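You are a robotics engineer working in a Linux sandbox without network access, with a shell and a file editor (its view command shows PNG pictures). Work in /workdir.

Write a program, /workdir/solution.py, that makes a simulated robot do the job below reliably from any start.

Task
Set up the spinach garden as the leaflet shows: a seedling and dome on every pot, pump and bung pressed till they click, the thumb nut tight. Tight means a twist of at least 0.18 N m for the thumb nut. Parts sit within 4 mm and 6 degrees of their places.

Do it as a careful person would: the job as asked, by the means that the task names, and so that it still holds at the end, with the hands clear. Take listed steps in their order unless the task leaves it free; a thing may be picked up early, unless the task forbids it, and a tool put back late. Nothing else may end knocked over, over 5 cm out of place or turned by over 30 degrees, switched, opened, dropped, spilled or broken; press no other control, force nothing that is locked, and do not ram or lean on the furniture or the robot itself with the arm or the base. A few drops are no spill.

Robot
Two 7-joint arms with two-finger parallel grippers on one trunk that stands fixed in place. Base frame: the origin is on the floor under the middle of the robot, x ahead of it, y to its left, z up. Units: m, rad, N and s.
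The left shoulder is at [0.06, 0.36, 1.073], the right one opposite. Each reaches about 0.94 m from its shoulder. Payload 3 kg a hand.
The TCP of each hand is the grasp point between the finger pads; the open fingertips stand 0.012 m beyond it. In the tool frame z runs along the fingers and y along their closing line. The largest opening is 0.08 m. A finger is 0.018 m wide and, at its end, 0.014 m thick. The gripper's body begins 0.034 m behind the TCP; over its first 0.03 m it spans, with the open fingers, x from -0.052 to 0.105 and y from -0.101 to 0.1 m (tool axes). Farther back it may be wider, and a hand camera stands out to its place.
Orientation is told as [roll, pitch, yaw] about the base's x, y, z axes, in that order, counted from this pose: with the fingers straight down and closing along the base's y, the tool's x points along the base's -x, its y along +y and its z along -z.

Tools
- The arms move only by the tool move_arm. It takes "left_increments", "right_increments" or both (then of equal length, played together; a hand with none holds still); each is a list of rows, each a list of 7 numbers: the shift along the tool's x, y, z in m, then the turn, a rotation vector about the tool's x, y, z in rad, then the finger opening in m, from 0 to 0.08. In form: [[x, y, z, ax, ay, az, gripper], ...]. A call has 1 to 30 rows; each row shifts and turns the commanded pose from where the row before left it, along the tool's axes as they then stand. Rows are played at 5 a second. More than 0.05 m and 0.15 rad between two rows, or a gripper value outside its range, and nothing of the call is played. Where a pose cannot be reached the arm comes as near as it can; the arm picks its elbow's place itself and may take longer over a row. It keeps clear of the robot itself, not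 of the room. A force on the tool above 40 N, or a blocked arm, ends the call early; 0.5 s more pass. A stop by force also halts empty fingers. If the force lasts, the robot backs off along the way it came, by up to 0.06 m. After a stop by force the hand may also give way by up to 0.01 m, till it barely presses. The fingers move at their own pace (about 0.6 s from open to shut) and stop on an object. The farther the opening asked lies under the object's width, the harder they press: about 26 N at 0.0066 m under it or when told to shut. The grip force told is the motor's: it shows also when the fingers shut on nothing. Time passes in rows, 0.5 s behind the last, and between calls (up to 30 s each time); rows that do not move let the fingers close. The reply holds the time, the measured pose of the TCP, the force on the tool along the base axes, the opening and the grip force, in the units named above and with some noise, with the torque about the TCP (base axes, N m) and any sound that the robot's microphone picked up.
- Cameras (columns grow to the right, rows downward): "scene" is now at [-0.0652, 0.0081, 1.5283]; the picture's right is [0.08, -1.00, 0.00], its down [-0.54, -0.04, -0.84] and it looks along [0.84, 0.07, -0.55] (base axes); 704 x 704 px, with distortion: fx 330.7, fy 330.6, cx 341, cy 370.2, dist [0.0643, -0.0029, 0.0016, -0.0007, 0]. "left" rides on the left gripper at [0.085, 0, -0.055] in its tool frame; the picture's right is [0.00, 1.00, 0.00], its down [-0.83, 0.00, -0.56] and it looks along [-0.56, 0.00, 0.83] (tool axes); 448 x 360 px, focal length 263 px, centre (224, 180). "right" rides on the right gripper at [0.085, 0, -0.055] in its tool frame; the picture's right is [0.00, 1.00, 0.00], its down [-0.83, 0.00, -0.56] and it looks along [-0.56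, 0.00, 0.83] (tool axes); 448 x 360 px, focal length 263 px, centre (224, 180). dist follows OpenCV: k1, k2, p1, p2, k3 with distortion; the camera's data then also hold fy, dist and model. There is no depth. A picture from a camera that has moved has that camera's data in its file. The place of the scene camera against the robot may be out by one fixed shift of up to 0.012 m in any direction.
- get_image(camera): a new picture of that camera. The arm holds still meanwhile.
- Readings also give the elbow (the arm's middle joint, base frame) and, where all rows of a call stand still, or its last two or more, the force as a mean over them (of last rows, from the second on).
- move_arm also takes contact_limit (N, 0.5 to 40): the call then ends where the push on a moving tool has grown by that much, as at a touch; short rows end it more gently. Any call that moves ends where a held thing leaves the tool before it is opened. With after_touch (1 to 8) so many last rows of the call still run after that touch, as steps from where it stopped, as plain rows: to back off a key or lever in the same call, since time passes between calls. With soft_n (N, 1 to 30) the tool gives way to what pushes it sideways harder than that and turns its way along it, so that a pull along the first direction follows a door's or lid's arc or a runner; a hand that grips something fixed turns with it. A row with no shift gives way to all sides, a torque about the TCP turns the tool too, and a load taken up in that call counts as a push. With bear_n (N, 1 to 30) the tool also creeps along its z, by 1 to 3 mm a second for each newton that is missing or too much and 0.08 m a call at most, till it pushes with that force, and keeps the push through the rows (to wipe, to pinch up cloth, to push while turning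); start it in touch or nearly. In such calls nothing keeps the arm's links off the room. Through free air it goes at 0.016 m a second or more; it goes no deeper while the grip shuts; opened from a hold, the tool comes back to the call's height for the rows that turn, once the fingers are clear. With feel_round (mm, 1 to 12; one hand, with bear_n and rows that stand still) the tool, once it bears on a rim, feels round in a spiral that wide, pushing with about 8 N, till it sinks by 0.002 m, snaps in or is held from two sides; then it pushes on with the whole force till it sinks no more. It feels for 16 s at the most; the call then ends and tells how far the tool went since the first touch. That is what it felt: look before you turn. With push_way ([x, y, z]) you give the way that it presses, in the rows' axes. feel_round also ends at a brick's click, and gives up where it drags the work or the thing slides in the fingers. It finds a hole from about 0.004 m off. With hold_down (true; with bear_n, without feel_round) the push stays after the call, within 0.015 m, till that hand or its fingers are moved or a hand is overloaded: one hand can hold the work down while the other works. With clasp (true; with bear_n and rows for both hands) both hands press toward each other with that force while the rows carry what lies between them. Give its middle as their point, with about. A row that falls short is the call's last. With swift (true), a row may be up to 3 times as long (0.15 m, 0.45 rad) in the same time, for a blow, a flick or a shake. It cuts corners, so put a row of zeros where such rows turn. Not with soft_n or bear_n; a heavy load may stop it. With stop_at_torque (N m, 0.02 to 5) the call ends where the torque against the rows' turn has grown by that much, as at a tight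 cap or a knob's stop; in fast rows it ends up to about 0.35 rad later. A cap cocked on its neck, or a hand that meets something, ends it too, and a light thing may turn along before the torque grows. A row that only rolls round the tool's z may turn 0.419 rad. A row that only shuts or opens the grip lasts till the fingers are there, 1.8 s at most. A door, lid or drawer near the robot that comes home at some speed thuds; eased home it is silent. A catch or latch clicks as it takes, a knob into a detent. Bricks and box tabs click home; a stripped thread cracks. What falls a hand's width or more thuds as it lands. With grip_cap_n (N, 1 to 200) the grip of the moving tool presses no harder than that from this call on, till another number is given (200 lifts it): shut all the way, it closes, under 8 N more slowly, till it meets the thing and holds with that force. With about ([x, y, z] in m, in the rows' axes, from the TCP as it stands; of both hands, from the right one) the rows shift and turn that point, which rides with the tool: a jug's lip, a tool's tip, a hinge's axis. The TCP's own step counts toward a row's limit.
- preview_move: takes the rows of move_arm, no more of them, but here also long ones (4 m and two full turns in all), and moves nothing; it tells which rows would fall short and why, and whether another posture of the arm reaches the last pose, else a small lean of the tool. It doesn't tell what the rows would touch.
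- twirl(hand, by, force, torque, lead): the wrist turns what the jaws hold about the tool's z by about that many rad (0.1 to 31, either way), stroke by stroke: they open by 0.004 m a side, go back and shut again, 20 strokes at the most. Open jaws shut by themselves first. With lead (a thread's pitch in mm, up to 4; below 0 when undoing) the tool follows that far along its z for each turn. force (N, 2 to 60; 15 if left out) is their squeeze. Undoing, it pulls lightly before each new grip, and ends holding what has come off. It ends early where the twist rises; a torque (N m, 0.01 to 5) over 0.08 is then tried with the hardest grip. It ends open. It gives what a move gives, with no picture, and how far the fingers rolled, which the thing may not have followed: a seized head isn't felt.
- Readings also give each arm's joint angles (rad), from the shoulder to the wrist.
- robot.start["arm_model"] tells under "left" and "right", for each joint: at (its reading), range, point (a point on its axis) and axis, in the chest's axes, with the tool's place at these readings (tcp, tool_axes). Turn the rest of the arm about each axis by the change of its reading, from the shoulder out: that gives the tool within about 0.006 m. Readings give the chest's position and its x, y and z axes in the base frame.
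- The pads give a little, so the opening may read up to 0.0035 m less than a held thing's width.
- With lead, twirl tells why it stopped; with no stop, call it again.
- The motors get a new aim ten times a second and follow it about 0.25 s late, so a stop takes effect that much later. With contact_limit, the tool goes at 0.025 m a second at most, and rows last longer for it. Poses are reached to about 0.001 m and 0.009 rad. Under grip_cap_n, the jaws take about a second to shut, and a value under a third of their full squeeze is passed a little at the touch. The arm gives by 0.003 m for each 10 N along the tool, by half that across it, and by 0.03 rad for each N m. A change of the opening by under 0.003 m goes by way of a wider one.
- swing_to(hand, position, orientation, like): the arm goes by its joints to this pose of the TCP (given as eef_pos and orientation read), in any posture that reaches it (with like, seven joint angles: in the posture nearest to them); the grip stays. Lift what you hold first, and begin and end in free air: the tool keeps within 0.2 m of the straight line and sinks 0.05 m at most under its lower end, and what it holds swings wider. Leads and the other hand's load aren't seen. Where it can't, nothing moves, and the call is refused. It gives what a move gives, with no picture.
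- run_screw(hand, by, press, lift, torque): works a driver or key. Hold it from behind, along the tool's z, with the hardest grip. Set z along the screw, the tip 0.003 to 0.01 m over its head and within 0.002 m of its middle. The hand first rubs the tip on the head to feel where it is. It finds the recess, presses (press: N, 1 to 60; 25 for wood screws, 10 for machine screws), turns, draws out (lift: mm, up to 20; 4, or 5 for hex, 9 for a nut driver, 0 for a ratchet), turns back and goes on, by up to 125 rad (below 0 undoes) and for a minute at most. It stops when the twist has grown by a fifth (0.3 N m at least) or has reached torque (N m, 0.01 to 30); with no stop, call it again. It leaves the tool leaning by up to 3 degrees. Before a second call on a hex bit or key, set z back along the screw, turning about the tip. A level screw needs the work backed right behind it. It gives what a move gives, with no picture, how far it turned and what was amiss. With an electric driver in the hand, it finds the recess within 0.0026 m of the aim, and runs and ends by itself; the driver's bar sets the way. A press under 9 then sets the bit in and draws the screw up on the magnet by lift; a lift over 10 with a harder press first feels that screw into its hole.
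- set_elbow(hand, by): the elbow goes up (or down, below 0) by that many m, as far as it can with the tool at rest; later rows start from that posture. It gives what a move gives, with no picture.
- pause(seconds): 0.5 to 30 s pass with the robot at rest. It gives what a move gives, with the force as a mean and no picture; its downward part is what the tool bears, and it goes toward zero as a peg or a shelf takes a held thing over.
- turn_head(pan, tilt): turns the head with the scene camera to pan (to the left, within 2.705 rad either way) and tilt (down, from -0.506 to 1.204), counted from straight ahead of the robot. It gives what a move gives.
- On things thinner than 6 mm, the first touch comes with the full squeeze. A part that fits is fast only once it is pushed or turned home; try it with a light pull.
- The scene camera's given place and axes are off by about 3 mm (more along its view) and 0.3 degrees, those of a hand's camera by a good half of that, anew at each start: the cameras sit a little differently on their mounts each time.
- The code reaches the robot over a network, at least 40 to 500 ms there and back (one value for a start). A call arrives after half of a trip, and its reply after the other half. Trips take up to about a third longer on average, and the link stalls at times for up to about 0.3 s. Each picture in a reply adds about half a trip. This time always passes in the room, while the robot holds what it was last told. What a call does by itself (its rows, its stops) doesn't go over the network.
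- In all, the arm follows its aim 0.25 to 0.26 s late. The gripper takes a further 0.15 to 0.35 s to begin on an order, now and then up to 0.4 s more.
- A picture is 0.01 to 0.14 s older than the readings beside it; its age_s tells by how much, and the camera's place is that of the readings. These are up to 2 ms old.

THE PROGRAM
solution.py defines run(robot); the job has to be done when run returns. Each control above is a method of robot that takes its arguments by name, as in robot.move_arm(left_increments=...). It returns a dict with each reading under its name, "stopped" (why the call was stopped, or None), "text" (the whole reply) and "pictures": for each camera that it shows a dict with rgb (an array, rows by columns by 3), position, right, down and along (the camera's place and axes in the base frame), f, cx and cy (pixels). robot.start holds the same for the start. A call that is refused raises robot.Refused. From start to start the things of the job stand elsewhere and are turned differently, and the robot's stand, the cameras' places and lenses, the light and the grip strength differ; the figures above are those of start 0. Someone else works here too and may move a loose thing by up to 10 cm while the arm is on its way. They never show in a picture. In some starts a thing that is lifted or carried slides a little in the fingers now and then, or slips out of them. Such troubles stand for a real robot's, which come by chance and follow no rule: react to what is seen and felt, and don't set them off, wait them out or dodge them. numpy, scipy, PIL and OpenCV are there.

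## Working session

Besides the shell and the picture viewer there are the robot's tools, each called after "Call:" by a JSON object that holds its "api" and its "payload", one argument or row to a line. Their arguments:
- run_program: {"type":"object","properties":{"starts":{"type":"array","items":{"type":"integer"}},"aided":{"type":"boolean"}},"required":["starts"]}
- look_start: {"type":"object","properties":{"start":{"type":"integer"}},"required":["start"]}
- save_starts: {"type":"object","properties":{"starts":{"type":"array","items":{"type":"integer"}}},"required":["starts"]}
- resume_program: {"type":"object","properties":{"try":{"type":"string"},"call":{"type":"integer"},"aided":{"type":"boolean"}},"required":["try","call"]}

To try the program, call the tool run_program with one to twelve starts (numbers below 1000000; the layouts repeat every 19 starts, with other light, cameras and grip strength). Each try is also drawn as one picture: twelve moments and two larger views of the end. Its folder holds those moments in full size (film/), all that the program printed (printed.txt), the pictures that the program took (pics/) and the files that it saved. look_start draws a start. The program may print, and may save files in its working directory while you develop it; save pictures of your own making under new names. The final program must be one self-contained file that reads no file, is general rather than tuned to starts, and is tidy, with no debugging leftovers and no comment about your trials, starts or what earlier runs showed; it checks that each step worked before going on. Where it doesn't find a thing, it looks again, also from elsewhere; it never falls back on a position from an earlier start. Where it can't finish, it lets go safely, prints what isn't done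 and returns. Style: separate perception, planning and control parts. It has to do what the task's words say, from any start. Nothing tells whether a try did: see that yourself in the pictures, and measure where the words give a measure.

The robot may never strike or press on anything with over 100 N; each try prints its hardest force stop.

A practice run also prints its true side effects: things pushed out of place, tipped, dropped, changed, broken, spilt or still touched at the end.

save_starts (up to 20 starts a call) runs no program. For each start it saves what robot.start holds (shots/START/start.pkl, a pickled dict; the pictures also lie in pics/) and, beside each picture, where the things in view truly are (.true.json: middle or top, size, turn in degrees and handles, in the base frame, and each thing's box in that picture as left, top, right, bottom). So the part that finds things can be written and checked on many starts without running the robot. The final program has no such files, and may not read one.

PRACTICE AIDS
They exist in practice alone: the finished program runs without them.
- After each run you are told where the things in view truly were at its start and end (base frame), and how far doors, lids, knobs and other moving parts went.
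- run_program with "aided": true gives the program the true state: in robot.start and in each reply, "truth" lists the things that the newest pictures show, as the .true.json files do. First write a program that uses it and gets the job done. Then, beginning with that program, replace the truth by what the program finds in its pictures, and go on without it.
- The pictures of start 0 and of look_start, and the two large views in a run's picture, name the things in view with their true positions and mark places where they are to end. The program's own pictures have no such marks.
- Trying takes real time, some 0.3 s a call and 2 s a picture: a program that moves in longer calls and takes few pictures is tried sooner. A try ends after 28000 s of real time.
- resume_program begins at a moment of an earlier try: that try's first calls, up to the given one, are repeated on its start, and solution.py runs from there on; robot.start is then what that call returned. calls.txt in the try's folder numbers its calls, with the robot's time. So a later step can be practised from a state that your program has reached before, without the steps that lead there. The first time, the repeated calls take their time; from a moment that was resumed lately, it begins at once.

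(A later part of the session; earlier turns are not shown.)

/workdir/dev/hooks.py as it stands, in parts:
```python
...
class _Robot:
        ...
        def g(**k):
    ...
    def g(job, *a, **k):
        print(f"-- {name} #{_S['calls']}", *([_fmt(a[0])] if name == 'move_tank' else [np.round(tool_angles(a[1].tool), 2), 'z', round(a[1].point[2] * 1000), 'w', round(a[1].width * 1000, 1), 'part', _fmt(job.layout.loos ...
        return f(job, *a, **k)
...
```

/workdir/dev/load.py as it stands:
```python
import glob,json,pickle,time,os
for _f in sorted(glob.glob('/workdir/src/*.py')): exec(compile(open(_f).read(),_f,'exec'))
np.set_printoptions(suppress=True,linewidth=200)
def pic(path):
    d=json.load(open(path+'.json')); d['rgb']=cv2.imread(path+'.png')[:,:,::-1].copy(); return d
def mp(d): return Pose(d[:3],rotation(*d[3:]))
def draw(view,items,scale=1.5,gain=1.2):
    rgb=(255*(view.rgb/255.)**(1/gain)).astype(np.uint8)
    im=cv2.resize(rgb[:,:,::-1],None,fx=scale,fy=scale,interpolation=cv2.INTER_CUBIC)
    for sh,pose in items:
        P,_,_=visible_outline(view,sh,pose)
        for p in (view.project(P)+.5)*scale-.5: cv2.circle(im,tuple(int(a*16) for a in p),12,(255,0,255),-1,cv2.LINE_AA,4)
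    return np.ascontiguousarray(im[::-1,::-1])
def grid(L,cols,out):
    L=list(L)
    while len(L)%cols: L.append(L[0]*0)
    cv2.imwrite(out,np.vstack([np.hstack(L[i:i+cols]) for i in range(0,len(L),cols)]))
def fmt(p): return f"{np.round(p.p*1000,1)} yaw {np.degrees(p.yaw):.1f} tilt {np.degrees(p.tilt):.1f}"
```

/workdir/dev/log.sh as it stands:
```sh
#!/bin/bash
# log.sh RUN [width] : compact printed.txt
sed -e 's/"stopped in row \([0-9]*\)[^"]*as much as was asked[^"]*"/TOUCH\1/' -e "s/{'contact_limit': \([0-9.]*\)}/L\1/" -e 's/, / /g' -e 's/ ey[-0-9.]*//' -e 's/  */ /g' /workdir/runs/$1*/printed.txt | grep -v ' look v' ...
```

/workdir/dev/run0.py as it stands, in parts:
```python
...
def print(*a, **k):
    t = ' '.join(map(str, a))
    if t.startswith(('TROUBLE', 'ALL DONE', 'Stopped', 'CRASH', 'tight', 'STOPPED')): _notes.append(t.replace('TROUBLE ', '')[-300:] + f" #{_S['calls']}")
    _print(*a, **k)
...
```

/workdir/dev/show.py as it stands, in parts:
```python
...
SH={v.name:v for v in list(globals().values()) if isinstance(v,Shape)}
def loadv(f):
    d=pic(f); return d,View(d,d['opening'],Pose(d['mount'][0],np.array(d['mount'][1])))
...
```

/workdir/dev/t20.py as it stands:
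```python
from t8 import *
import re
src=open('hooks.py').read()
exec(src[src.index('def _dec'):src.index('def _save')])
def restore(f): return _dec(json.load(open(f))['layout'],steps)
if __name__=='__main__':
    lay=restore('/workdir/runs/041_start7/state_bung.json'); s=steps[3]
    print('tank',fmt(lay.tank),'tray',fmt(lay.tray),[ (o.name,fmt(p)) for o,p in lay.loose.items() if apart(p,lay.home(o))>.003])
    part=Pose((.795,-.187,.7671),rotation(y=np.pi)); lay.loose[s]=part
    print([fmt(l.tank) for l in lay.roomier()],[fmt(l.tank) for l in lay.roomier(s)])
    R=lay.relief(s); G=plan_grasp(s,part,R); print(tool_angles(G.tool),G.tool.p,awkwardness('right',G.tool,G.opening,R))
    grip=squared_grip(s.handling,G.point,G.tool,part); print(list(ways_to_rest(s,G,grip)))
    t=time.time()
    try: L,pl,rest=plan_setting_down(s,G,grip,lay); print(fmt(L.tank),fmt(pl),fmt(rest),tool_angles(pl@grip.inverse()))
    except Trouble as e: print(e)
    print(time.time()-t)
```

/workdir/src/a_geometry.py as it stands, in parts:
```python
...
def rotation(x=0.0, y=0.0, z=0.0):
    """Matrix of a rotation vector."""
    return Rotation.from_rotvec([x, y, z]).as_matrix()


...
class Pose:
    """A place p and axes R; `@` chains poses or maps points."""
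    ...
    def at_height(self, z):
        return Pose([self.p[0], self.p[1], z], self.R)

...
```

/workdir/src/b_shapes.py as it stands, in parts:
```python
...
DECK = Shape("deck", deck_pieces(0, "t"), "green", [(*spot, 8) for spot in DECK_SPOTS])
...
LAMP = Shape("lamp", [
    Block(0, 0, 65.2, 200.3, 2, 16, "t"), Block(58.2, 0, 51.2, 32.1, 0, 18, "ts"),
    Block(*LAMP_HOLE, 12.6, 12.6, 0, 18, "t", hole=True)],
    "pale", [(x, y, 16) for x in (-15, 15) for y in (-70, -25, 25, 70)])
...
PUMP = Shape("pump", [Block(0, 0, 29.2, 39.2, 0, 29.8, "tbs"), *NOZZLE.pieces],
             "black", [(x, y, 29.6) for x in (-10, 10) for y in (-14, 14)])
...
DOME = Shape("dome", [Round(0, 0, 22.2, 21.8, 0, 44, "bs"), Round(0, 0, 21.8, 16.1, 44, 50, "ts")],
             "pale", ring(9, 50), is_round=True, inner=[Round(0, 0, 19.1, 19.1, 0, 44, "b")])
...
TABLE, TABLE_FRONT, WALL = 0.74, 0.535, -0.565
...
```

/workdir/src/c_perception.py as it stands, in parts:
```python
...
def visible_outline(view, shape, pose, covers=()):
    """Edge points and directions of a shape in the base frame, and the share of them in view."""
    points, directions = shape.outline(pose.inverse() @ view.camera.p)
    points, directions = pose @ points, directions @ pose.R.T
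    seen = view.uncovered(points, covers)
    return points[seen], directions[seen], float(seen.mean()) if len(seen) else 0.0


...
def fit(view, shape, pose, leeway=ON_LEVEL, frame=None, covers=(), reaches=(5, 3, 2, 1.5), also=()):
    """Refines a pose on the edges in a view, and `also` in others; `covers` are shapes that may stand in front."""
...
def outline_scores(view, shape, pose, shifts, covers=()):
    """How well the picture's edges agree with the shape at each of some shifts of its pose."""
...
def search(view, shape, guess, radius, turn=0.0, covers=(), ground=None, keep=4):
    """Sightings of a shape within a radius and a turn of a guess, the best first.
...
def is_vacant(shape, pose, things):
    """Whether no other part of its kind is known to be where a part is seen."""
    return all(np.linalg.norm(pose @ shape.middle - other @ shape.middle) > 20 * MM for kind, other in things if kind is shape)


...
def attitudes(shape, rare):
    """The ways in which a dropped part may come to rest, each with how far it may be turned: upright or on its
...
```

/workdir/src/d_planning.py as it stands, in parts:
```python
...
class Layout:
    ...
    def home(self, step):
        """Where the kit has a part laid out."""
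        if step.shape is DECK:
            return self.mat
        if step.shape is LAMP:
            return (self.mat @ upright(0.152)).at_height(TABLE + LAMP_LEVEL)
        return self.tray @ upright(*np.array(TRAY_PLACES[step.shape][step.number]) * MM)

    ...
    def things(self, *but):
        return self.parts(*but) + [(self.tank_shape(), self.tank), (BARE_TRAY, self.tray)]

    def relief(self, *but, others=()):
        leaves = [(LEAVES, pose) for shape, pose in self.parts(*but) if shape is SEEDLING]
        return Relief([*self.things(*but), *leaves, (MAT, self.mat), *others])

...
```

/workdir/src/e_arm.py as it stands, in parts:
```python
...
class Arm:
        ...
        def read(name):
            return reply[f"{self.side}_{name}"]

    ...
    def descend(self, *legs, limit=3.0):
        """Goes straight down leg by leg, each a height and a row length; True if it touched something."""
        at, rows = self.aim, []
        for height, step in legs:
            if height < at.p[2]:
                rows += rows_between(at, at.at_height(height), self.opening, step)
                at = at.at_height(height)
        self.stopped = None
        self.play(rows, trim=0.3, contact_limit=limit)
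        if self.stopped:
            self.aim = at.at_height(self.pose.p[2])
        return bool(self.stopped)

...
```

View /workdir/tmp/a.png

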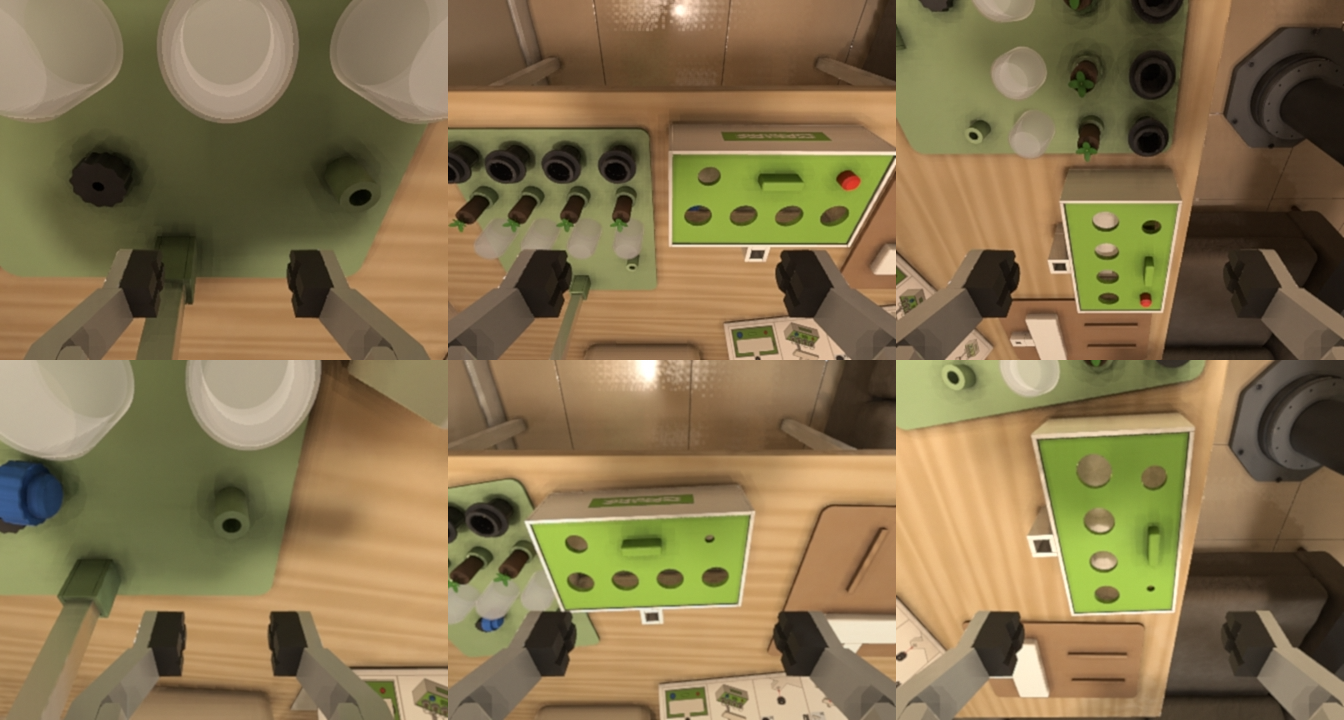

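```bash
cd /workdir; bash dev/log.sh 047_start201 150 | sed -n '/== dome 3/,/== dome 4/p' | grep -E 'TRUE|^--|TROUBLE|neighbours' | uniq | awk '!(/TRUE/ && $0==last) {print} /TRUE/{last=$0}' | cut -c1-150 | head -70
```

```text
-- hover #470 [ 1.58 -0. 0. ] z 40 w 44.2 part [ 736.5 -334.2 748. ] y0.3 t0.0 [False 0 0]
TROUBLE dome 3 DROPPED at 0.69
-- hover #480 [1.58 0. 0. ] z 40 w 44.2 part [ 737.7 -333.1 748. ] y0.3 t0.0 [False 0 0]
-- hunt #482
 neighbours [] lost []
-- hover #491 [1.55 0.8 0. ] z 38 w 42.1 part [ 648. -424. 799.] y88.6 t114.6 [False 0 0]
-- hunt #494
 neighbours [] lost []
-- hover #503 [0.02 0.8 0. ] z 38 w 42.2 part [ 560.4 -417. 766.6] y1.3 t67.7 [False 0 0]
-- hunt #506
 neighbours [] lost []
TROUBLE dome 3 the right arm did not get where it was sent (stopped in row 16 (right hand): the arm was blocked (forearm on something outside); the co
-- hover #515 [0.02 0.8 0. ] z 38 w 42.2 part [ 560.4 -417. 766.6] y1.3 t67.7 [False 0 0]
-- hunt #520
 neighbours [] lost []
-- hover #527 [-1.56 0.6 0. ] z 12 w 42.1 part [ 788.2 -147. 775. ] y90.6 t114.6 [False 0 0]
-- hunt #530
 neighbours [] lost []
-- hover #537 [ 0.02 -0.45 0. ] z 12 w 42.1 part [667.9 -9.6 881.1] y-178.7 t115.9 [False 0 0]
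-- hunt #539
 neighbours [] lost []
-- hover #546 [3.15 0.3 0. ] z 25 w 61.6 part [ 708.5 -110.8 851. ] y90.4 t114.6 [False 0 0]
-- hunt #550
 neighbours [] lost []
TROUBLE dome 3 it is nowhere to be seen
-- hover #574 [3.15 0.3 0. ] z 25 w 61.6 part [ 708.5 -110.8 851. ] y90.4 t114.6 [False 0 0]
-- hunt #577
 neighbours [] lost []
TROUBLE dome 3 it is nowhere to be seen
-- hover #597 [3.15 0.3 0. ] z 25 w 61.6 part [ 708.5 -110.8 851. ] y90.4 t114.6 [False 0 0]
-- hunt #600
 neighbours [] lost []
TROUBLE dome 3 it is nowhere to be seen
-- hover #620 [3.15 0.3 0. ] z 25 w 61.6 part [ 708.5 -110.8 851. ] y90.4 t114.6 [False 0 0]
-- hunt #623
 neighbours [] lost []
TROUBLE dome 3 it is nowhere to be seen
-- hover #645 [3.15 0.3 0. ] z 25 w 61.6 part [ 708.5 -110.8 851. ] y90.4 t114.6 [False 0 0]
-- hunt #648
 neighbours [] lost []
TROUBLE dome 3 it is nowhere to be seen
-- hover #669 [3.15 0.3 0. ] z 25 w 61.6 part [ 708.5 -110.8 851. ] y90.4 t114.6 [False 0 0]
-- hunt #672
 neighbours [] lost []
TROUBLE dome 3 it is nowhere to be seen
-- hover #693 [3.15 0.3 0. ] z 25 w 61.6 part [ 708.5 -110.8 851. ] y90.4 t114.6 [False 0 0]
-- hunt #696
 neighbours [] lost []
-- hover #703 [ 2.56 -0. -0. ] z 40 w 44.2 part [775.8 -98. 740. ] y0.3 t0.0 [False 0 0]
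```

```bash
cd /workdir; bash dev/log.sh 047_start201 170 | sed -n '/^-- hunt #482/,/^-- hunt #494/p' | grep -vE 'neigh|t(25|57|114|180)' | cut -c1-140 | head -40; cat dev/show.py | head -40; ls runs/047_start201/v{48,49,57,58,59,69,70}*.png | xargs -n1 basename | tr '\n' ' '
```

```text
-- hunt #482
 #483 t988.8 r 22 p[628.5 -132.5 1001.8] o[-0.003 -0.003 -0.002] F[-0.47 0.29 0.02] M[0.0 -0.03 -0.01] w79.9/0.1 q[0.2 1.0 0.2] 
 search r180 0.3s dome: [ 665.8 -193.9 764. ] y0.3 t0.0 d[-80.6 -61.6 4. ] m0.38 v1.00
 search r180 6.5s dome: [ 662.1 -155.4 783.4] y-94.1 t90.0 d[-84.3 -23.1 23.4] m0.56 v1.00
 fallen1 dome: [ 666.1 -155.3 783.4] y-85.9 t90.0 d[-0.7 0.3 0. ] m0.54 v1.00
 fallen1 dome: [ 647.8 -155.4 783.4] y-87.0 t90.0 d[-1.1 0.7 -0. ] m0.52 v1.00
 #485 t1000.2 r 18 p[746.1 -249.0 1001.7] o[0.0 0.004 1.566] F[0.12 0.18 0.05] M[0.01 -0.03 -0.02] w79.9/0.1 q[0.3 1.1 -1.5] 
 search r180 0.3s dome: [662.4 -36.4 850.8] y0.3 t0.0 d[-84. 95.9 90.8] m0.48 v1.00
 search r180 8.5s dome: [705.1 17.1 832.7] y3.3 t90.0 d[-41.3 149.4 72.7] m0.67 v0.99
 fallen2 dome: [ 670.7 -158.1 775.3] y-89.7 t84.9 d[ 4.6 -2.7 -8.1] m0.55 v1.00
 #487 t1036.5 r 28 p[703.8 -21.8 1001.5] o[-0.002 -0.005 -1.197] F[-0.07 0.17 0.23] M[-0.02 -0.01 0.01] w79.9/0.1 q[0.6 1.3 1.4] 
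 #488 t1038.0 r set_elbow {'by': 0.1} p[704.0 -21.9 1001.8] o[0.002 -0.002 -1.197] F[-0.7 0.4 -0.4] M[-0.01 0.03 -0.02] w79.9/0.0 q[0.1 1.2 
 search r180 0.3s dome: [656.5 29.5 866.9] y0.3 t0.0 d[-89.9 161.8 106.9] m0.48 v0.84
 search r180 8.0s dome: [700.5 -69.2 832.7] y-0.7 t90.0 d[-45.9 63.1 72.7] m0.52 v1.00
 #490 t1071.5 r 14 p[619.7 -333.5 1001.4] o[-0.004 -0.002 0.002] F[0.07 -0.31 0.2] M[0.02 0.0 0.02] w79.9/0.1 q[0.0 0.9 0.0] 
 search r180 0.3s dome: [ 665.5 -402.5 764. ] y0.3 t0.0 d[-72.3 -69.4 4. ] m0.39 v1.00
 search r180 7.4s dome: [ 924.1 -281.6 764.6] y97.4 t90.0 d[186.4 51.5 4.6] m0.63 v0.82
 #492 t1105.9 r 11 p[640.0 -370.2 1001.7] o[-0.001 0.532 1.03] F[-0.2 -0.3 -0.5] M[-0.02 0.0 0.02] w55.7/0.1 q[-0.4 1.4 -0.8] 
 #493 t1108.7 r 11 p[649.1 -389.9 853.0] o[-0.002 0.798 1.543] F[0.5 0.09 -0.7] M[-0.01 0.0 0.01] w55.7/0.1 q[-0.8 1.0 -0.8] 
-- hunt #494
# show.py rundir cols scale tags...  -> tmp/a.png with the logged fits drawn
from load import *
import sys

SH={v.name:v for v in list(globals().values()) if isinstance(v,Shape)}
def loadv(f):
    d=pic(f); return d,View(d,d['opening'],Pose(d['mount'][0],np.array(d['mount'][1])))
if __name__=='__main__':
  run=sys.argv[1]; cols=int(sys.argv[2]); sc=float(sys.argv[3]); L=[]
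  fs=sorted(glob.glob(f'/workdir/runs/{run}*/v*.json'))
  for f in fs:
    n=int(os.path.basename(f)[1:-6]); ok=not sys.argv[4:]
    for a in sys.argv[4:]:
        lo,_,hi=a.partition('-'); ok|=int(lo)<=n<=int(hi or lo)
    if not ok: continue
    d,v=loadv(f[:-5]); last={}
    for x in d['fits']: last[x[0]]=x
    im=draw(v,[(SH[x[0]],Pose(x[1],np.array(x[2]))) for x in last.values() if x[0] in SH and not os.environ.get('RAW')],sc)
    cv2.putText(im,os.path.basename(f)[:-5],(3,12),0,.45,(0,255,255),1); L.append(im)
  grid(L,cols,'/workdir/tmp/a.png')
v482r.png v484r.png v486r.png v489r.png v491r.png v494r.png v497r.png v499r.png v571r.png v573r.png v577r.png v580r.png v582r.png v584r.png v586r.png v588r.png v590r.png v592r.png v594r.png v596r.png v692r.png v696r.png v699r.png v701r.png v703r.png v706r.png 
```

```bash
cd /workdir/dev; RAW=1 python3 show.py 047_start201 3 1 484 486 489 580 582 584 699 701 703
```

```text
(no output)
```

View /workdir/tmp/a.png

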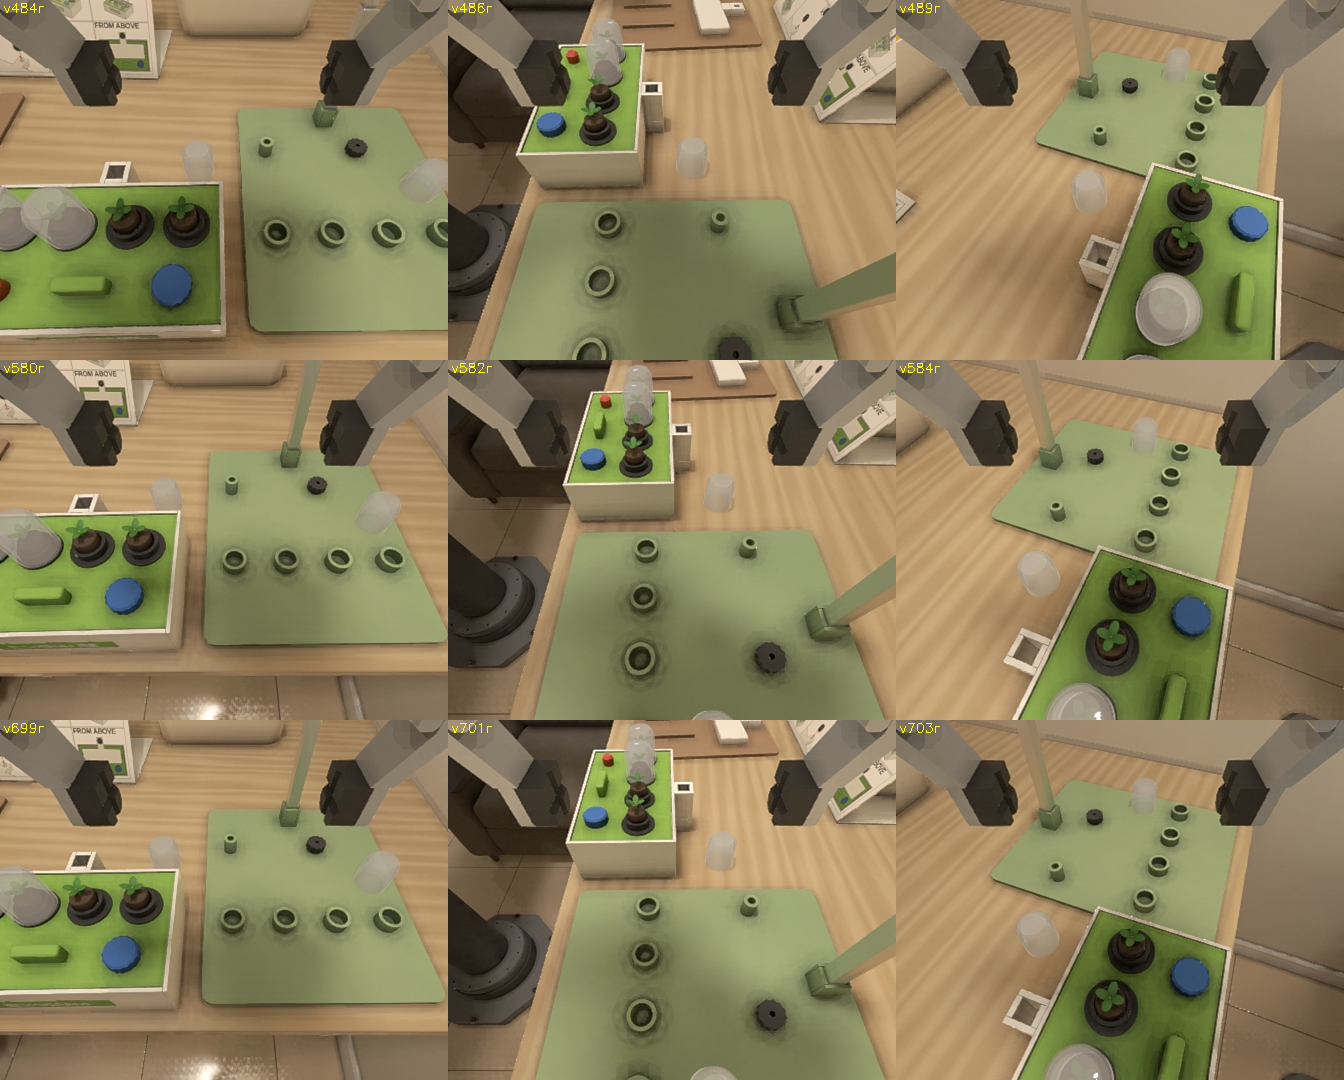

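```bash
cd /workdir; sed -n 1,118p src/b_shapes.py | grep -v '^$' | sed -n 1,120p; sed -n 153,190p src/b_shapes.py
```

```text
# =============================================================================
# Shapes of the kit
# Each has its origin in the middle of its underside, x to its back, z up.
# =============================================================================
def line_samples(a, b, spacing=2 * MM, most=30):
    """Points along a straight edge, and its direction at each."""
    a, b = np.asarray(a, float), np.asarray(b, float)
    length = np.linalg.norm(b - a)
    count = int(np.clip(length / spacing, 3, most))
    share = (np.arange(count) + 0.8) / (count + 0.6)
    return a + share[:, None] * (b - a), np.tile((b - a) / length, (count, 1))
class Block:
    """A box, or a box-shaped hole. `edges` names the crisp ones: top, bottom, sides."""
    def __init__(self, x, y, depth, width, low, high, edges="", hole=False):
        self.middle = np.array([x, y, (low + high) / 2]) * MM
        self.half = np.array([depth, width, high - low]) * MM / 2
        self.heights = np.array([low, high]) * MM
        self.edges, self.hole = edges, hole
    def contains(self, points, margin):
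        return (np.abs(points - self.middle) < self.half - margin).all(-1)
    def samples(self, edges, eye):
        corners = [(1, 1), (1, -1), (-1, -1), (-1, 1), (1, 1)]
        ends = []
        for a, b in zip(corners, corners[1:]):
            ends += [((*a, 1), (*b, 1))] * ("t" in edges)
            ends += [((*a, -1), (*b, -1))] * ("b" in edges)
            ends += [((*a, -1), (*a, 1))] * ("s" in edges)
        return [line_samples(self.middle + self.half * a, self.middle + self.half * b) for a, b in ends]
class Round:
    """An upright cylinder or cone, or such a hole."""
    def __init__(self, x, y, r_low, r_high, low, high, edges="", hole=False):
        self.axis = np.array([x, y]) * MM
        self.radii = np.array([r_low, r_high]) * MM
        self.heights = np.array([low, high]) * MM
        self.edges, self.hole = edges, hole
    def radius(self, z):
        (r0, r1), (z0, z1) = self.radii, self.heights
        return r0 + (z - z0) * (r1 - r0) / (z1 - z0)
    def contains(self, points, margin):
        z = points[..., 2]
        off = np.hypot(points[..., 0] - self.axis[0], points[..., 1] - self.axis[1])
        return (z > self.heights[0] + margin) & (z < self.heights[1] - margin) & (off < self.radius(z) - margin)
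    def samples(self, edges, eye):
        found = []
        for name, r, z in zip("bt", self.radii, self.heights):
            if name in edges:
                a = np.linspace(0, 2 * np.pi, int(np.clip(np.pi * r / MM, 16, 48)), endpoint=False)
                points = np.c_[self.axis + r * np.c_[np.cos(a), np.sin(a)], np.full(len(a), z)]
                found.append((points, np.c_[-np.sin(a), np.cos(a), 0 * a]))
        if "s" in edges:
            dx, dy = eye[:2] - self.axis
            spread = np.arccos(np.clip(self.radius(eye[2]) / max(np.hypot(dx, dy), MM), -1, 1))
            for a in np.arctan2(dy, dx) + np.array([spread, -spread]):
                out = np.array([np.cos(a), np.sin(a)])
                found.append(line_samples(*[(*(self.axis + r * out), z) for r, z in zip(self.radii, self.heights)]))
        return found
class Shape:
    """Solids and holes, laid on each other in order; the edges of `inner` pieces show through its walls."""
    SIGHT_STEPS = np.r_[np.arange(0.8, 12, 0.8), np.arange(12, 130, 2.5)] * MM
    def __init__(self, name, pieces, colour=None, spots=(), is_round=False, inner=()):
        self.name, self.pieces, self.is_round, self.inner = name, pieces, is_round, inner
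        self.colour, self.spots = colour, np.array(spots, float).reshape(-1, 3) * MM
        self.hull = np.vstack([points for piece in pieces if not piece.hole
                               for points, _ in piece.samples("tbs", np.array([1.0, 0, 0]))])
        self.middle = (self.hull.min(0) + self.hull.max(0)) / 2
        self.radius = float(np.linalg.norm(self.hull - self.middle, axis=1).max())
    def fills(self, points, margin):
        solid = np.zeros(points.shape[:-1], bool)
        for piece in self.pieces:
            if piece.hole:
                solid &= ~piece.contains(points, -abs(margin))
            else:
                solid |= piece.contains(points, margin)
        return solid
    @functools.cache
    def skin(self, spacing):
        """Points all over the surface."""
        axes = [np.linspace(low, high, int((high - low) / spacing) + 2) for low, high in zip(self.hull.min(0), self.hull.max(0))]
        axes[2] = np.union1d(axes[2], [piece.heights for piece in self.pieces])
        grid = np.stack(np.meshgrid(*axes, indexing="ij"), -1)
        solid = self.fills(grid, -1e-6)
        return grid[solid & ~ndimage.binary_erosion(solid)]
    def hides(self, points, eye):
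        """Which points this shape covers from the eye (all in the shape's frame)."""
        sight = unit(eye - points)
        return self.fills(points[:, None] + sight[:, None] * self.SIGHT_STEPS[:, None], 0.2 * MM).any(1)
    def outline(self, eye):
        """Edge points seen from the eye, and the edges' directions there."""
        found = [edge for piece in self.pieces for edge in piece.samples(piece.edges, eye)]
        points, directions = (np.vstack(column) for column in zip(*found))
        seen = ~self.hides(points, eye)
        found = [(points[seen], directions[seen])] + [edge for piece in self.inner for edge in piece.samples(piece.edges, eye)]
        return [np.vstack(column) for column in zip(*found)]
def ring(radius, z, count=8):
    return [(radius * np.cos(a), radius * np.sin(a), z) for a in np.linspace(0, 2 * np.pi, count, endpoint=False)]
BUNG = Shape("bung", [Round(0, 0, 10.3, 12, 0, 1.5, "b"), Round(0, 0, 12, 12, 1.5, 7.8, "tbs"),
                      Round(0, 0, 16.7, 16.7, 7.8, 19.1, "tbs")],
             "blue", ring(9, 19), is_round=True)
STICK = Shape("level stick", [Round(0, 0, 4.7, 4.7, 0, 50.5, "bs"), Round(0, 0, 9.2, 9.2, 50.5, 63, "tbs")],
              "red", ring(4, 60), is_round=True)
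POT = Shape("pot", [Round(0, 0, 14.4, 15.9, 0, 32.2, "bs"), Round(0, 0, 23.4, 23.4, 32.2, 35.1, "tb"),
                    Round(0, 0, 17.2, 17.2, 35.1, 45, "ts"), Round(0, 0, 13.3, 13.3, 3, 45, "t", hole=True)],
            "black", ring(15, 45), is_round=True)
SEEDLING = Shape("seedling", [Round(0, 0, 8.7, 10.9, 0.7, 5, "b"), Round(0, 0, 10.9, 12, 5, 51, "ts")],
                 "brown", ring(0, 42, 1) + ring(5, 40, 4), is_round=True)
LEAVES = Shape("leaves", [Round(0, 0, 15, 15, 56, 66)])
DOME = Shape("dome", [Round(0, 0, 22.2, 21.8, 0, 44, "bs"), Round(0, 0, 21.8, 16.1, 44, 50, "ts")],
             "pale", ring(9, 50), is_round=True, inner=[Round(0, 0, 19.1, 19.1, 0, 44, "b")])
POST = Shape("post", [Block(0, 0, 17.5, 17.5, 0, 175.4, "tbs"), Block(0, 0, 11.7, 11.7, 175.4, 191.7, "ts"),
                      Round(0, 0, 3, 3, 191.7, 204.5, "s")])
NUT = Shape("thumb nut", [Round(0, 0, 7, 7, 0, 3.5), Round(0, 0, 14.4, 14.4, 3.5, 16, "tbs"),
                          Round(0, 0, 2.8, 2.8, 0, 16, "t", hole=True)], "black", ring(8, 16), is_round=True)
STANDS_ON_ITS_HEAD = (POT, DOME, BUNG, NUT)

# The kit's tray: where it holds its parts, from the middle of the row of pots.
TRAY_COLUMNS = (102, 34, -34, -102)
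TRAY_PLACES = {
    POT: [(0, y) for y in TRAY_COLUMNS], SEEDLING: [(67, y) for y in TRAY_COLUMNS],
    DOME: [(135.2, y) for y in TRAY_COLUMNS], PUMP: [(203.2, -102)], NUT: [(203.2, -34)],
    BUNG: [(203.2, 34)], STICK: [(203.2, 102)], POST: [(270.4, 0)]}
TRAY = Shape("tray", [piece for y in TRAY_COLUMNS for piece in (
    Round(0, y, 23.4, 23.4, 32.2, 35.1, "t"), Round(0, y, 17.2, 17.2, 35.1, 45),
    Round(67, y, 15.4, 15.4, 0, 16, "ts"), Round(67, y, 11.2, 12, 16, 51, "s"),
    Round(135.2, y, 22.1, 22.1, 0, 44, "bs"))] + [
    Block(203.2, -102, 29.2, 39.2, 0, 29.6, "t"), Round(203.2, -34, 14.4, 14.4, 3.5, 16, "t"),
    Round(203.2, 34, 16.7, 16.7, 7.8, 19.1, "t"), Round(203.2, 102, 9.2, 9.2, 50.5, 63, "tbs"),
    Block(270.4, 0, 26.7, 26.7, 0, 34.3, "ts")], "black", [(0, y, 40) for y in TRAY_COLUMNS])

BARE_TRAY = Shape("bare tray", [
    Block(135.5, 0, 339, 274, -8, 0), *[Round(67, y, 15.4, 15.4, 0, 16) for y in TRAY_COLUMNS],
    Round(203.2, 102, 10, 10, 0, 25), Block(270.4, 0, 26.7, 26.7, 0, 34.3)])
TANK_BULK = Shape("room that the tank takes", [Block(0, 0, 144, 242, -10, 250), Block(*SOCKET, 30.2, 30.2, -10, 250)])
CANOPY = Shape("room round the standing post, which loads are lifted over", [Block(110, 0, 360, 260, 220, 230)])
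```

```bash
cd /workdir; for r in runs/03[0-9]_* runs/04[0-7]_*; do awk -v r=$(basename $r) '/^== /{st=$0; sub(/== /,"",st); sub(/ \(after.*/,"",st)} /^-- hunt/{h=1; n=0; k=$3} /look v/{if(h) n++} /^-- (hover|move)|^TROUBLE/{if(h){ if(n>2) printf "%s %s %s views %d; ", r, st, k, n; h=0}}' $r/printed.txt; done | tr ';' '\n' | awk '{key=$1" "$2" "$3; c[key]++; v[key]=v[key]" "$NF} END{for(k in c) print k, v[k]}' | sort | cut -c1-100
```

```text
     
039_start3 deck #121  3
039_start4 pump #29  3
041_start1 pump #27  3
043_start5 dome 3  3
043_start8 bung #102  3
043_start8 bung #82  3
043_start8 bung #92  3
045_start14 dome 1  6
046_start130 level stick  3
047_start200 pump #23  3
047_start200 pump #42  3
047_start201 dome 3  4 4 3 3 3 3 11 9 9 9 9 9 3
047_start201 level stick  3 3
047_start202 bung #200  9
047_start202 bung #221  5
047_start202 bung #234  6
047_start202 bung #249  5
047_start202 bung #262  6
047_start202 bung #278  5
047_start202 bung #291  6
047_start202 bung #306  5
047_start202 bung #319  6
047_start204 level stick  6 6 5 6 5 6 5 6 5
047_start205 level stick  3
047_start207 dome 3  3
047_start207 pot 2  5
047_start207 pump #23  3
047_start207 pump #32  6
```

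```bash
cd /workdir/dev; cat > t24.py <<'EOF'
# benchmark of hunts: collect
from t20 import *
from show import loadv,SH
import glob
cases=[]
for d in sorted(glob.glob('/workdir/runs/03[4-9]_*')+glob.glob('/workdir/runs/04*')):
    st=None
    for l in open(d+'/printed.txt'):
        m=re.match(r'== (.*) \(after',l)
        if m: st=m[1]; phase=0; views=[]; seen=[]; continue
        if st is None or st=='review' or phase==2: continue
        if l.startswith('-- move_tank') or (l.startswith('-- set_down') and not views): phase=2 if not views else phase; inh=False
        if l.startswith('-- hunt'): phase=1; inh=True
        if l.startswith(('-- hover','TROUBLE')): inh=False
        m=re.match(r'  #\d+ look (v\w+)',l)
        if m and phase==1:
            (views if inh else seen).append(m[1])
        if phase==1 and not inh and 'contact_limit' in l and re.match(r'  #\d+ t\S+ '+next(s for s in steps if s.name==st).handling.side[0],l) and seen:
            s=next(s for s in steps if s.name==st)
            fits=[f for f in json.load(open(f'{d}/{seen[-1]}.json'))['fits'] if f[0]==s.shape.name]
            phase=2
            if fits and os.path.exists(f"{d}/state_{st.replace(' ','')}.json"):
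                f=max(fits,key=lambda f:f[3]); cases.append((d,st,views,f[1],f[2],f[3]))
pickle.dump(cases,open('hunts.pkl','wb'))
import collections
print(len(cases),collections.Counter(c[1].rstrip(' 1234') for c in cases),sum(len(c[2]) for c in cases))
EOF
python3 t24.py
cat > t25.py <<'EOF'
# benchmark of hunts: per view, rank of the truth
from t20 import *
from show import loadv
cases=pickle.load(open('hunts.pkl','rb')); only=sys.argv[1].split(','); part=int(sys.argv[2]) if sys.argv[2:] else None
tot=0; good=0; first=0; T=0
for i,(d,st,views,p,R,m) in enumerate(cases):
    s=next(s for s in steps if s.name==st); shape=s.shape
    if only!=['all'] and shape.name not in only or (part is not None and i%2!=part): continue
    try: lay=restore(f"{d}/state_{st.replace(' ','')}.json")
    except Exception as e: continue
    true=Pose(p,np.array(R)); out=[]
    atts=attitudes(shape,False)+attitudes(shape,True)
    att,turn=min(atts,key=lambda a:abs(Pose(R=a[0]).tilt-true.tilt))
    if abs(Pose(R=att).tilt-true.tilt)>.25 or shape in (DECK,LAMP) or (shape is PUMP and true.tilt>.3): continue
    ground,covers=lay.relief(s),lay.things(s)
    for tag in views[:6]:
        meta,v=loadv(f'{d}/{tag}'); g=[f for f in meta['fits'] if f[4].startswith('search r180')]
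        if not g: continue
        spot=np.array(g[0][5]); mid=true@shape.middle
        if np.abs(mid-spot)[:2].max()>.175 or visible_outline(v,shape,true,covers)[2]<.6: continue
        t=time.process_time()
        if hasattr(v,'explain'): v.explain(covers)
        found=search(v,shape,Pose(spot,rotation(z=lay.home(s).yaw)@att).at_height(TABLE+.02),.18,turn,covers,ground); T+=time.process_time()-t
        found=[f for f in found if f.match>.3 and is_vacant(shape,f.pose,covers)]
        r=[k for k,f in enumerate(found) if np.linalg.norm(f.pose@shape.middle-mid)<.012]
        tot+=1; good+=bool(r); first+=r[:1]==[0]
        out.append(f"{tag}:{r[0] if r else '-'}/{fit(v,shape,true,covers=covers).match:.2f}")
    if any(':0/' not in o for o in out): print(os.path.basename(d),st,f"t{np.degrees(true.tilt):.0f}",*out,flush=True)
print('views',tot,'found',good,'first',first,f'{T:.0f}s')
EOF
(timeout 550 python3 t25.py all 0 > ../tmp/h0.txt & timeout 550 python3 t25.py all 1 > ../tmp/h1.txt; wait); cat ../tmp/h0.txt ../tmp/h1.txt
```

```text
110 Counter({'pump': 23, 'bung': 15, 'level stick': 14, 'dome': 12, 'pot': 12, 'seedling': 10, 'deck': 7, 'lamp': 7, 'thumb nut': 7, 'post': 3}) 277
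045_start14 dome 1 t0 v363r:-/0.72 v365r:-/0.75 v367r:-/0.70 v369r:-/0.67 v371r:-/0.66 v374r:0/0.73
045_start6 seedling 1 t89 v335r:1/0.93
047_start201 dome 3 t0 v484r:-/0.66 v486r:-/0.70 v489r:-/0.68 v497r:-/0.69 v499r:-/0.73
047_start207 pot 2 t75 v342r:0/0.67 v344r:0/0.78 v346r:-/0.78 v348r:0/0.76 v350r:0/0.81
047_start207 dome 3 t0 v582r:-/0.81 v584r:0/0.77
views 72 found 60 first 59 268s
043_start2 seedling 2 t14 v226r:0/0.90 v228r:-/0.94
043_start5 dome 3 t0 v370r:0/0.70 v372r:-/0.70 v374r:-/0.70
047_start203 seedling 2 t81 v377r:2/0.80 v379r:1/0.85
views 52 found 49 first 47 134s
```

```bash
cd /workdir/dev; cat load.py | head -12; cat > t26.py <<'EOF'
# variants of the coarse search on the domes
import sys,os
import load
src=''.join(open(f).read()+'\n' for f in sorted(__import__('glob').glob('/workdir/src/[abc]*.py')))
from t20 import *
from show import loadv
cases=pickle.load(open('hunts.pkl','rb'))
def responses(v,lo,span,blur=0):
    im=cv2.GaussianBlur(v.image,(0,0),blur) if blur else v.image
    gx, gy = (cv2.Sobel(im, cv2.CV_32F, *order, scale=1 / 8) for order in ((1, 0), (0, 1)))
    scale = im.mean(2) + 25
    angles = np.arange(v.BINS) * np.pi / v.BINS
    slopes = [np.linalg.norm(np.cos(a) * gx + np.sin(a) * gy, axis=2) / scale for a in angles]
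    out=[]
    for index, slope in enumerate(slopes):
        plain = np.clip((slope - 2 * slopes[index - v.BINS // 2] - lo) / span, 0, 1)
        spread = cv2.GaussianBlur(cv2.dilate(plain, np.ones((3, 3))), (0, 0), 1.2)
        out.append(np.where(v.clear, spread, 0.25))
    return np.array(out,np.float32)
for d,st,views,p,R,m in cases:
    s=next(s for s in steps if s.name==st); shape=s.shape; true=Pose(p,np.array(R))
    if shape is not DOME or true.tilt>.3: continue
    lay=restore(f"{d}/state_{st.replace(' ','')}.json"); ground,covers=lay.relief(s),lay.things(s)
    for tag in views[:6]:
        meta,v=loadv(f'{d}/{tag}'); g=[f for f in meta['fits'] if f[4].startswith('search r180')]
        if not g: continue
        spot=np.array(g[0][5]); mid=true@shape.middle
        if np.abs(mid-spot)[:2].max()>.175 or visible_outline(v,shape,true,covers)[2]<.6: continue
        out=[]
        for lo,span in ((.01,.06),(.01,.03),(.005,.02),(.005,.01)):
            v.responses=responses(v,lo,span)
            found=search(v,shape,Pose(spot).at_height(TABLE+.02),.18,0,covers,ground,keep=40)
            sc=[outline_scores(v,shape,f.pose,np.zeros((1,3)))[0] for f in found]
            ok=[k for k,f in enumerate(found) if np.linalg.norm(f.pose@shape.middle-mid)<.012]
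            vac=[k for k,f in enumerate(found) if is_vacant(shape,f.pose,covers) and k not in ok]
            out.append(f"{'-' if not ok else sum(sc[k]>sc[ok[0]] for k in range(len(found)) if k not in ok)} {sc[ok[0]] if ok else 0:.2f}/{max(sc[k] for k in vac):.2f} m{found[ok[0]].merit if ok else 0:.2f}/{found[vac[0]].merit:.2f}")
        print(os.path.basename(d)[:12],tag,' | '.join(out),flush=True)
EOF
python3 t26.py
```

```text
import glob,json,pickle,time,os
for _f in sorted(glob.glob('/workdir/src/*.py')): exec(compile(open(_f).read(),_f,'exec'))
np.set_printoptions(suppress=True,linewidth=200)
def pic(path):
    d=json.load(open(path+'.json')); d['rgb']=cv2.imread(path+'.png')[:,:,::-1].copy(); return d
def mp(d): return Pose(d[:3],rotation(*d[3:]))
def draw(view,items,scale=1.5,gain=1.2):
    rgb=(255*(view.rgb/255.)**(1/gain)).astype(np.uint8)
    im=cv2.resize(rgb[:,:,::-1],None,fx=scale,fy=scale,interpolation=cv2.INTER_CUBIC)
    for sh,pose in items:
        P,_,_=visible_outline(view,sh,pose)
        for p in (view.project(P)+.5)*scale-.5: cv2.circle(im,tuple(int(a*16) for a in p),12,(255,0,255),-1,cv2.LINE_AA,4)
042_start122 v212r 0 0.57/0.47 m0.74/0.40 | 0 0.73/0.49 m0.74/0.40 | 0 0.84/0.56 m0.74/0.40 | 0 0.88/0.63 m0.74/0.33
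042_start122 v214r 0 0.71/0.50 m0.81/0.38 | 0 0.82/0.55 m0.81/0.38 | 0 0.87/0.62 m0.81/0.44 | 0 0.90/0.67 m0.81/0.43
043_start2 v393r 0 0.65/0.49 m0.79/0.50 | 0 0.78/0.55 m0.79/0.50 | 0 0.85/0.62 m0.79/0.47 | 0 0.88/0.70 m0.79/0.47
043_start2 v395r 0 0.68/0.47 m0.80/0.41 | 0 0.80/0.50 m0.80/0.37 | 0 0.86/0.62 m0.80/0.37 | 0 0.89/0.71 m0.80/0.37
043_start5 v370r 1 0.37/0.40 m0.71/0.40 | 0 0.56/0.49 m0.71/0.40 | 0 0.71/0.59 m0.71/0.40 | 0 0.77/0.66 m0.71/0.40
043_start5 v372r 5 0.45/0.52 m0.68/0.43 | 0 0.64/0.64 m0.68/0.43 | 0 0.79/0.74 m0.69/0.43 | 0 0.86/0.79 m0.69/0.43
043_start5 v374r 16 0.38/0.52 m0.70/0.57 | 0 0.60/0.59 m0.70/0.57 | 0 0.76/0.65 m0.70/0.45 | 0 0.83/0.71 m0.70/0.45
043_start8 v428r 0 0.60/0.47 m0.76/0.33 | 0 0.75/0.52 m0.76/0.38 | 0 0.83/0.58 m0.76/0.38 | 0 0.88/0.65 m0.76/0.38
043_start8 v430r 0 0.68/0.54 m0.78/0.48 | 0 0.80/0.59 m0.78/0.48 | 0 0.87/0.66 m0.78/0.48 | 0 0.90/0.73 m0.78/0.35
045_start14 v363r 15 0.33/0.53 m0.72/0.40 | 2 0.51/0.57 m0.72/0.40 | 0 0.65/0.63 m0.72/0.40 | 0 0.73/0.66 m0.72/0.40
045_start14 v365r 7 0.47/0.54 m0.75/0.35 | 0 0.66/0.62 m0.75/0.39 | 0 0.80/0.65 m0.75/0.35 | 0 0.86/0.73 m0.75/0.35
045_start14 v367r 4 0.43/0.61 m0.69/0.47 | 1 0.61/0.66 m0.69/0.47 | 0 0.75/0.70 m0.69/0.47 | 0 0.82/0.73 m0.69/0.47
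045_start14 v369r - 0.00/0.51 m0.00/0.38 | 6 0.42/0.55 m0.67/0.38 | 3 0.57/0.64 m0.67/0.38 | 1 0.65/0.71 m0.67/0.38
045_start14 v371r - 0.00/0.54 m0.00/0.44 | 1 0.60/0.62 m0.66/0.45 | 0 0.76/0.74 m0.66/0.45 | 0 0.84/0.80 m0.66/0.45
045_start14 v374r 0 0.64/0.55 m0.74/0.46 | 0 0.75/0.60 m0.74/0.46 | 0 0.83/0.64 m0.74/0.38 | 0 0.88/0.69 m0.74/0.38
046_start135 v211r 0 0.73/0.46 m0.81/0.59 | 0 0.83/0.50 m0.82/0.59 | 0 0.90/0.59 m0.82/0.59 | 0 0.92/0.60 m0.82/0.59
046_start135 v213r 0 0.71/0.69 m0.80/0.46 | 0 0.82/0.62 m0.80/0.46 | 0 0.87/0.70 m0.80/0.42 | 0 0.90/0.77 m0.80/0.43
047_start200 v448r 0 0.66/0.48 m0.73/0.39 | 0 0.77/0.55 m0.73/0.39 | 0 0.85/0.68 m0.73/0.41 | 0 0.90/0.73 m0.73/0.43
047_start200 v450r 0 0.65/0.53 m0.74/0.44 | 0 0.77/0.53 m0.74/0.49 | 0 0.85/0.62 m0.74/0.44 | 0 0.89/0.71 m0.74/0.44
047_start201 v484r 14 0.33/0.46 m0.65/0.35 | 0 0.53/0.48 m0.65/0.32 | 0 0.70/0.60 m0.65/0.32 | 0 0.77/0.68 m0.65/0.32
047_start201 v486r 7 0.40/0.51 m0.70/0.47 | 0 0.61/0.58 m0.70/0.47 | 0 0.76/0.63 m0.70/0.47 | 0 0.82/0.74 m0.70/0.40
047_start201 v489r 11 0.42/0.50 m0.68/0.48 | 0 0.65/0.63 m0.68/0.48 | 0 0.80/0.75 m0.68/0.49 | 0 0.85/0.80 m0.68/0.49
047_start201 v497r 3 0.40/0.47 m0.72/0.41 | 0 0.59/0.52 m0.72/0.41 | 0 0.71/0.57 m0.72/0.41 | 0 0.78/0.62 m0.72/0.41
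047_start201 v499r - 0.00/0.56 m0.00/0.42 | 0 0.61/0.60 m0.72/0.42 | 0 0.78/0.68 m0.72/0.38 | 0 0.85/0.71 m0.72/0.39
047_start203 v505r 0 0.60/0.49 m0.72/0.45 | 0 0.76/0.54 m0.72/0.45 | 0 0.82/0.60 m0.72/0.44 | 0 0.85/0.67 m0.72/0.44
047_start203 v507r 0 0.66/0.55 m0.77/0.45 | 0 0.80/0.65 m0.77/0.46 | 0 0.86/0.70 m0.77/0.45 | 0 0.88/0.72 m0.77/0.45
047_start207 v582r - 0.00/0.56 m0.00/0.48 | - 0.00/0.67 m0.00/0.48 | - 0.00/0.75 m0.00/0.48 | - 0.00/0.78 m0.00/0.48
047_start207 v584r 0 0.67/0.45 m0.77/0.41 | 0 0.79/0.53 m0.77/0.43 | 0 0.86/0.62 m0.77/0.43 | 0 0.88/0.68 m0.77/0.36
```

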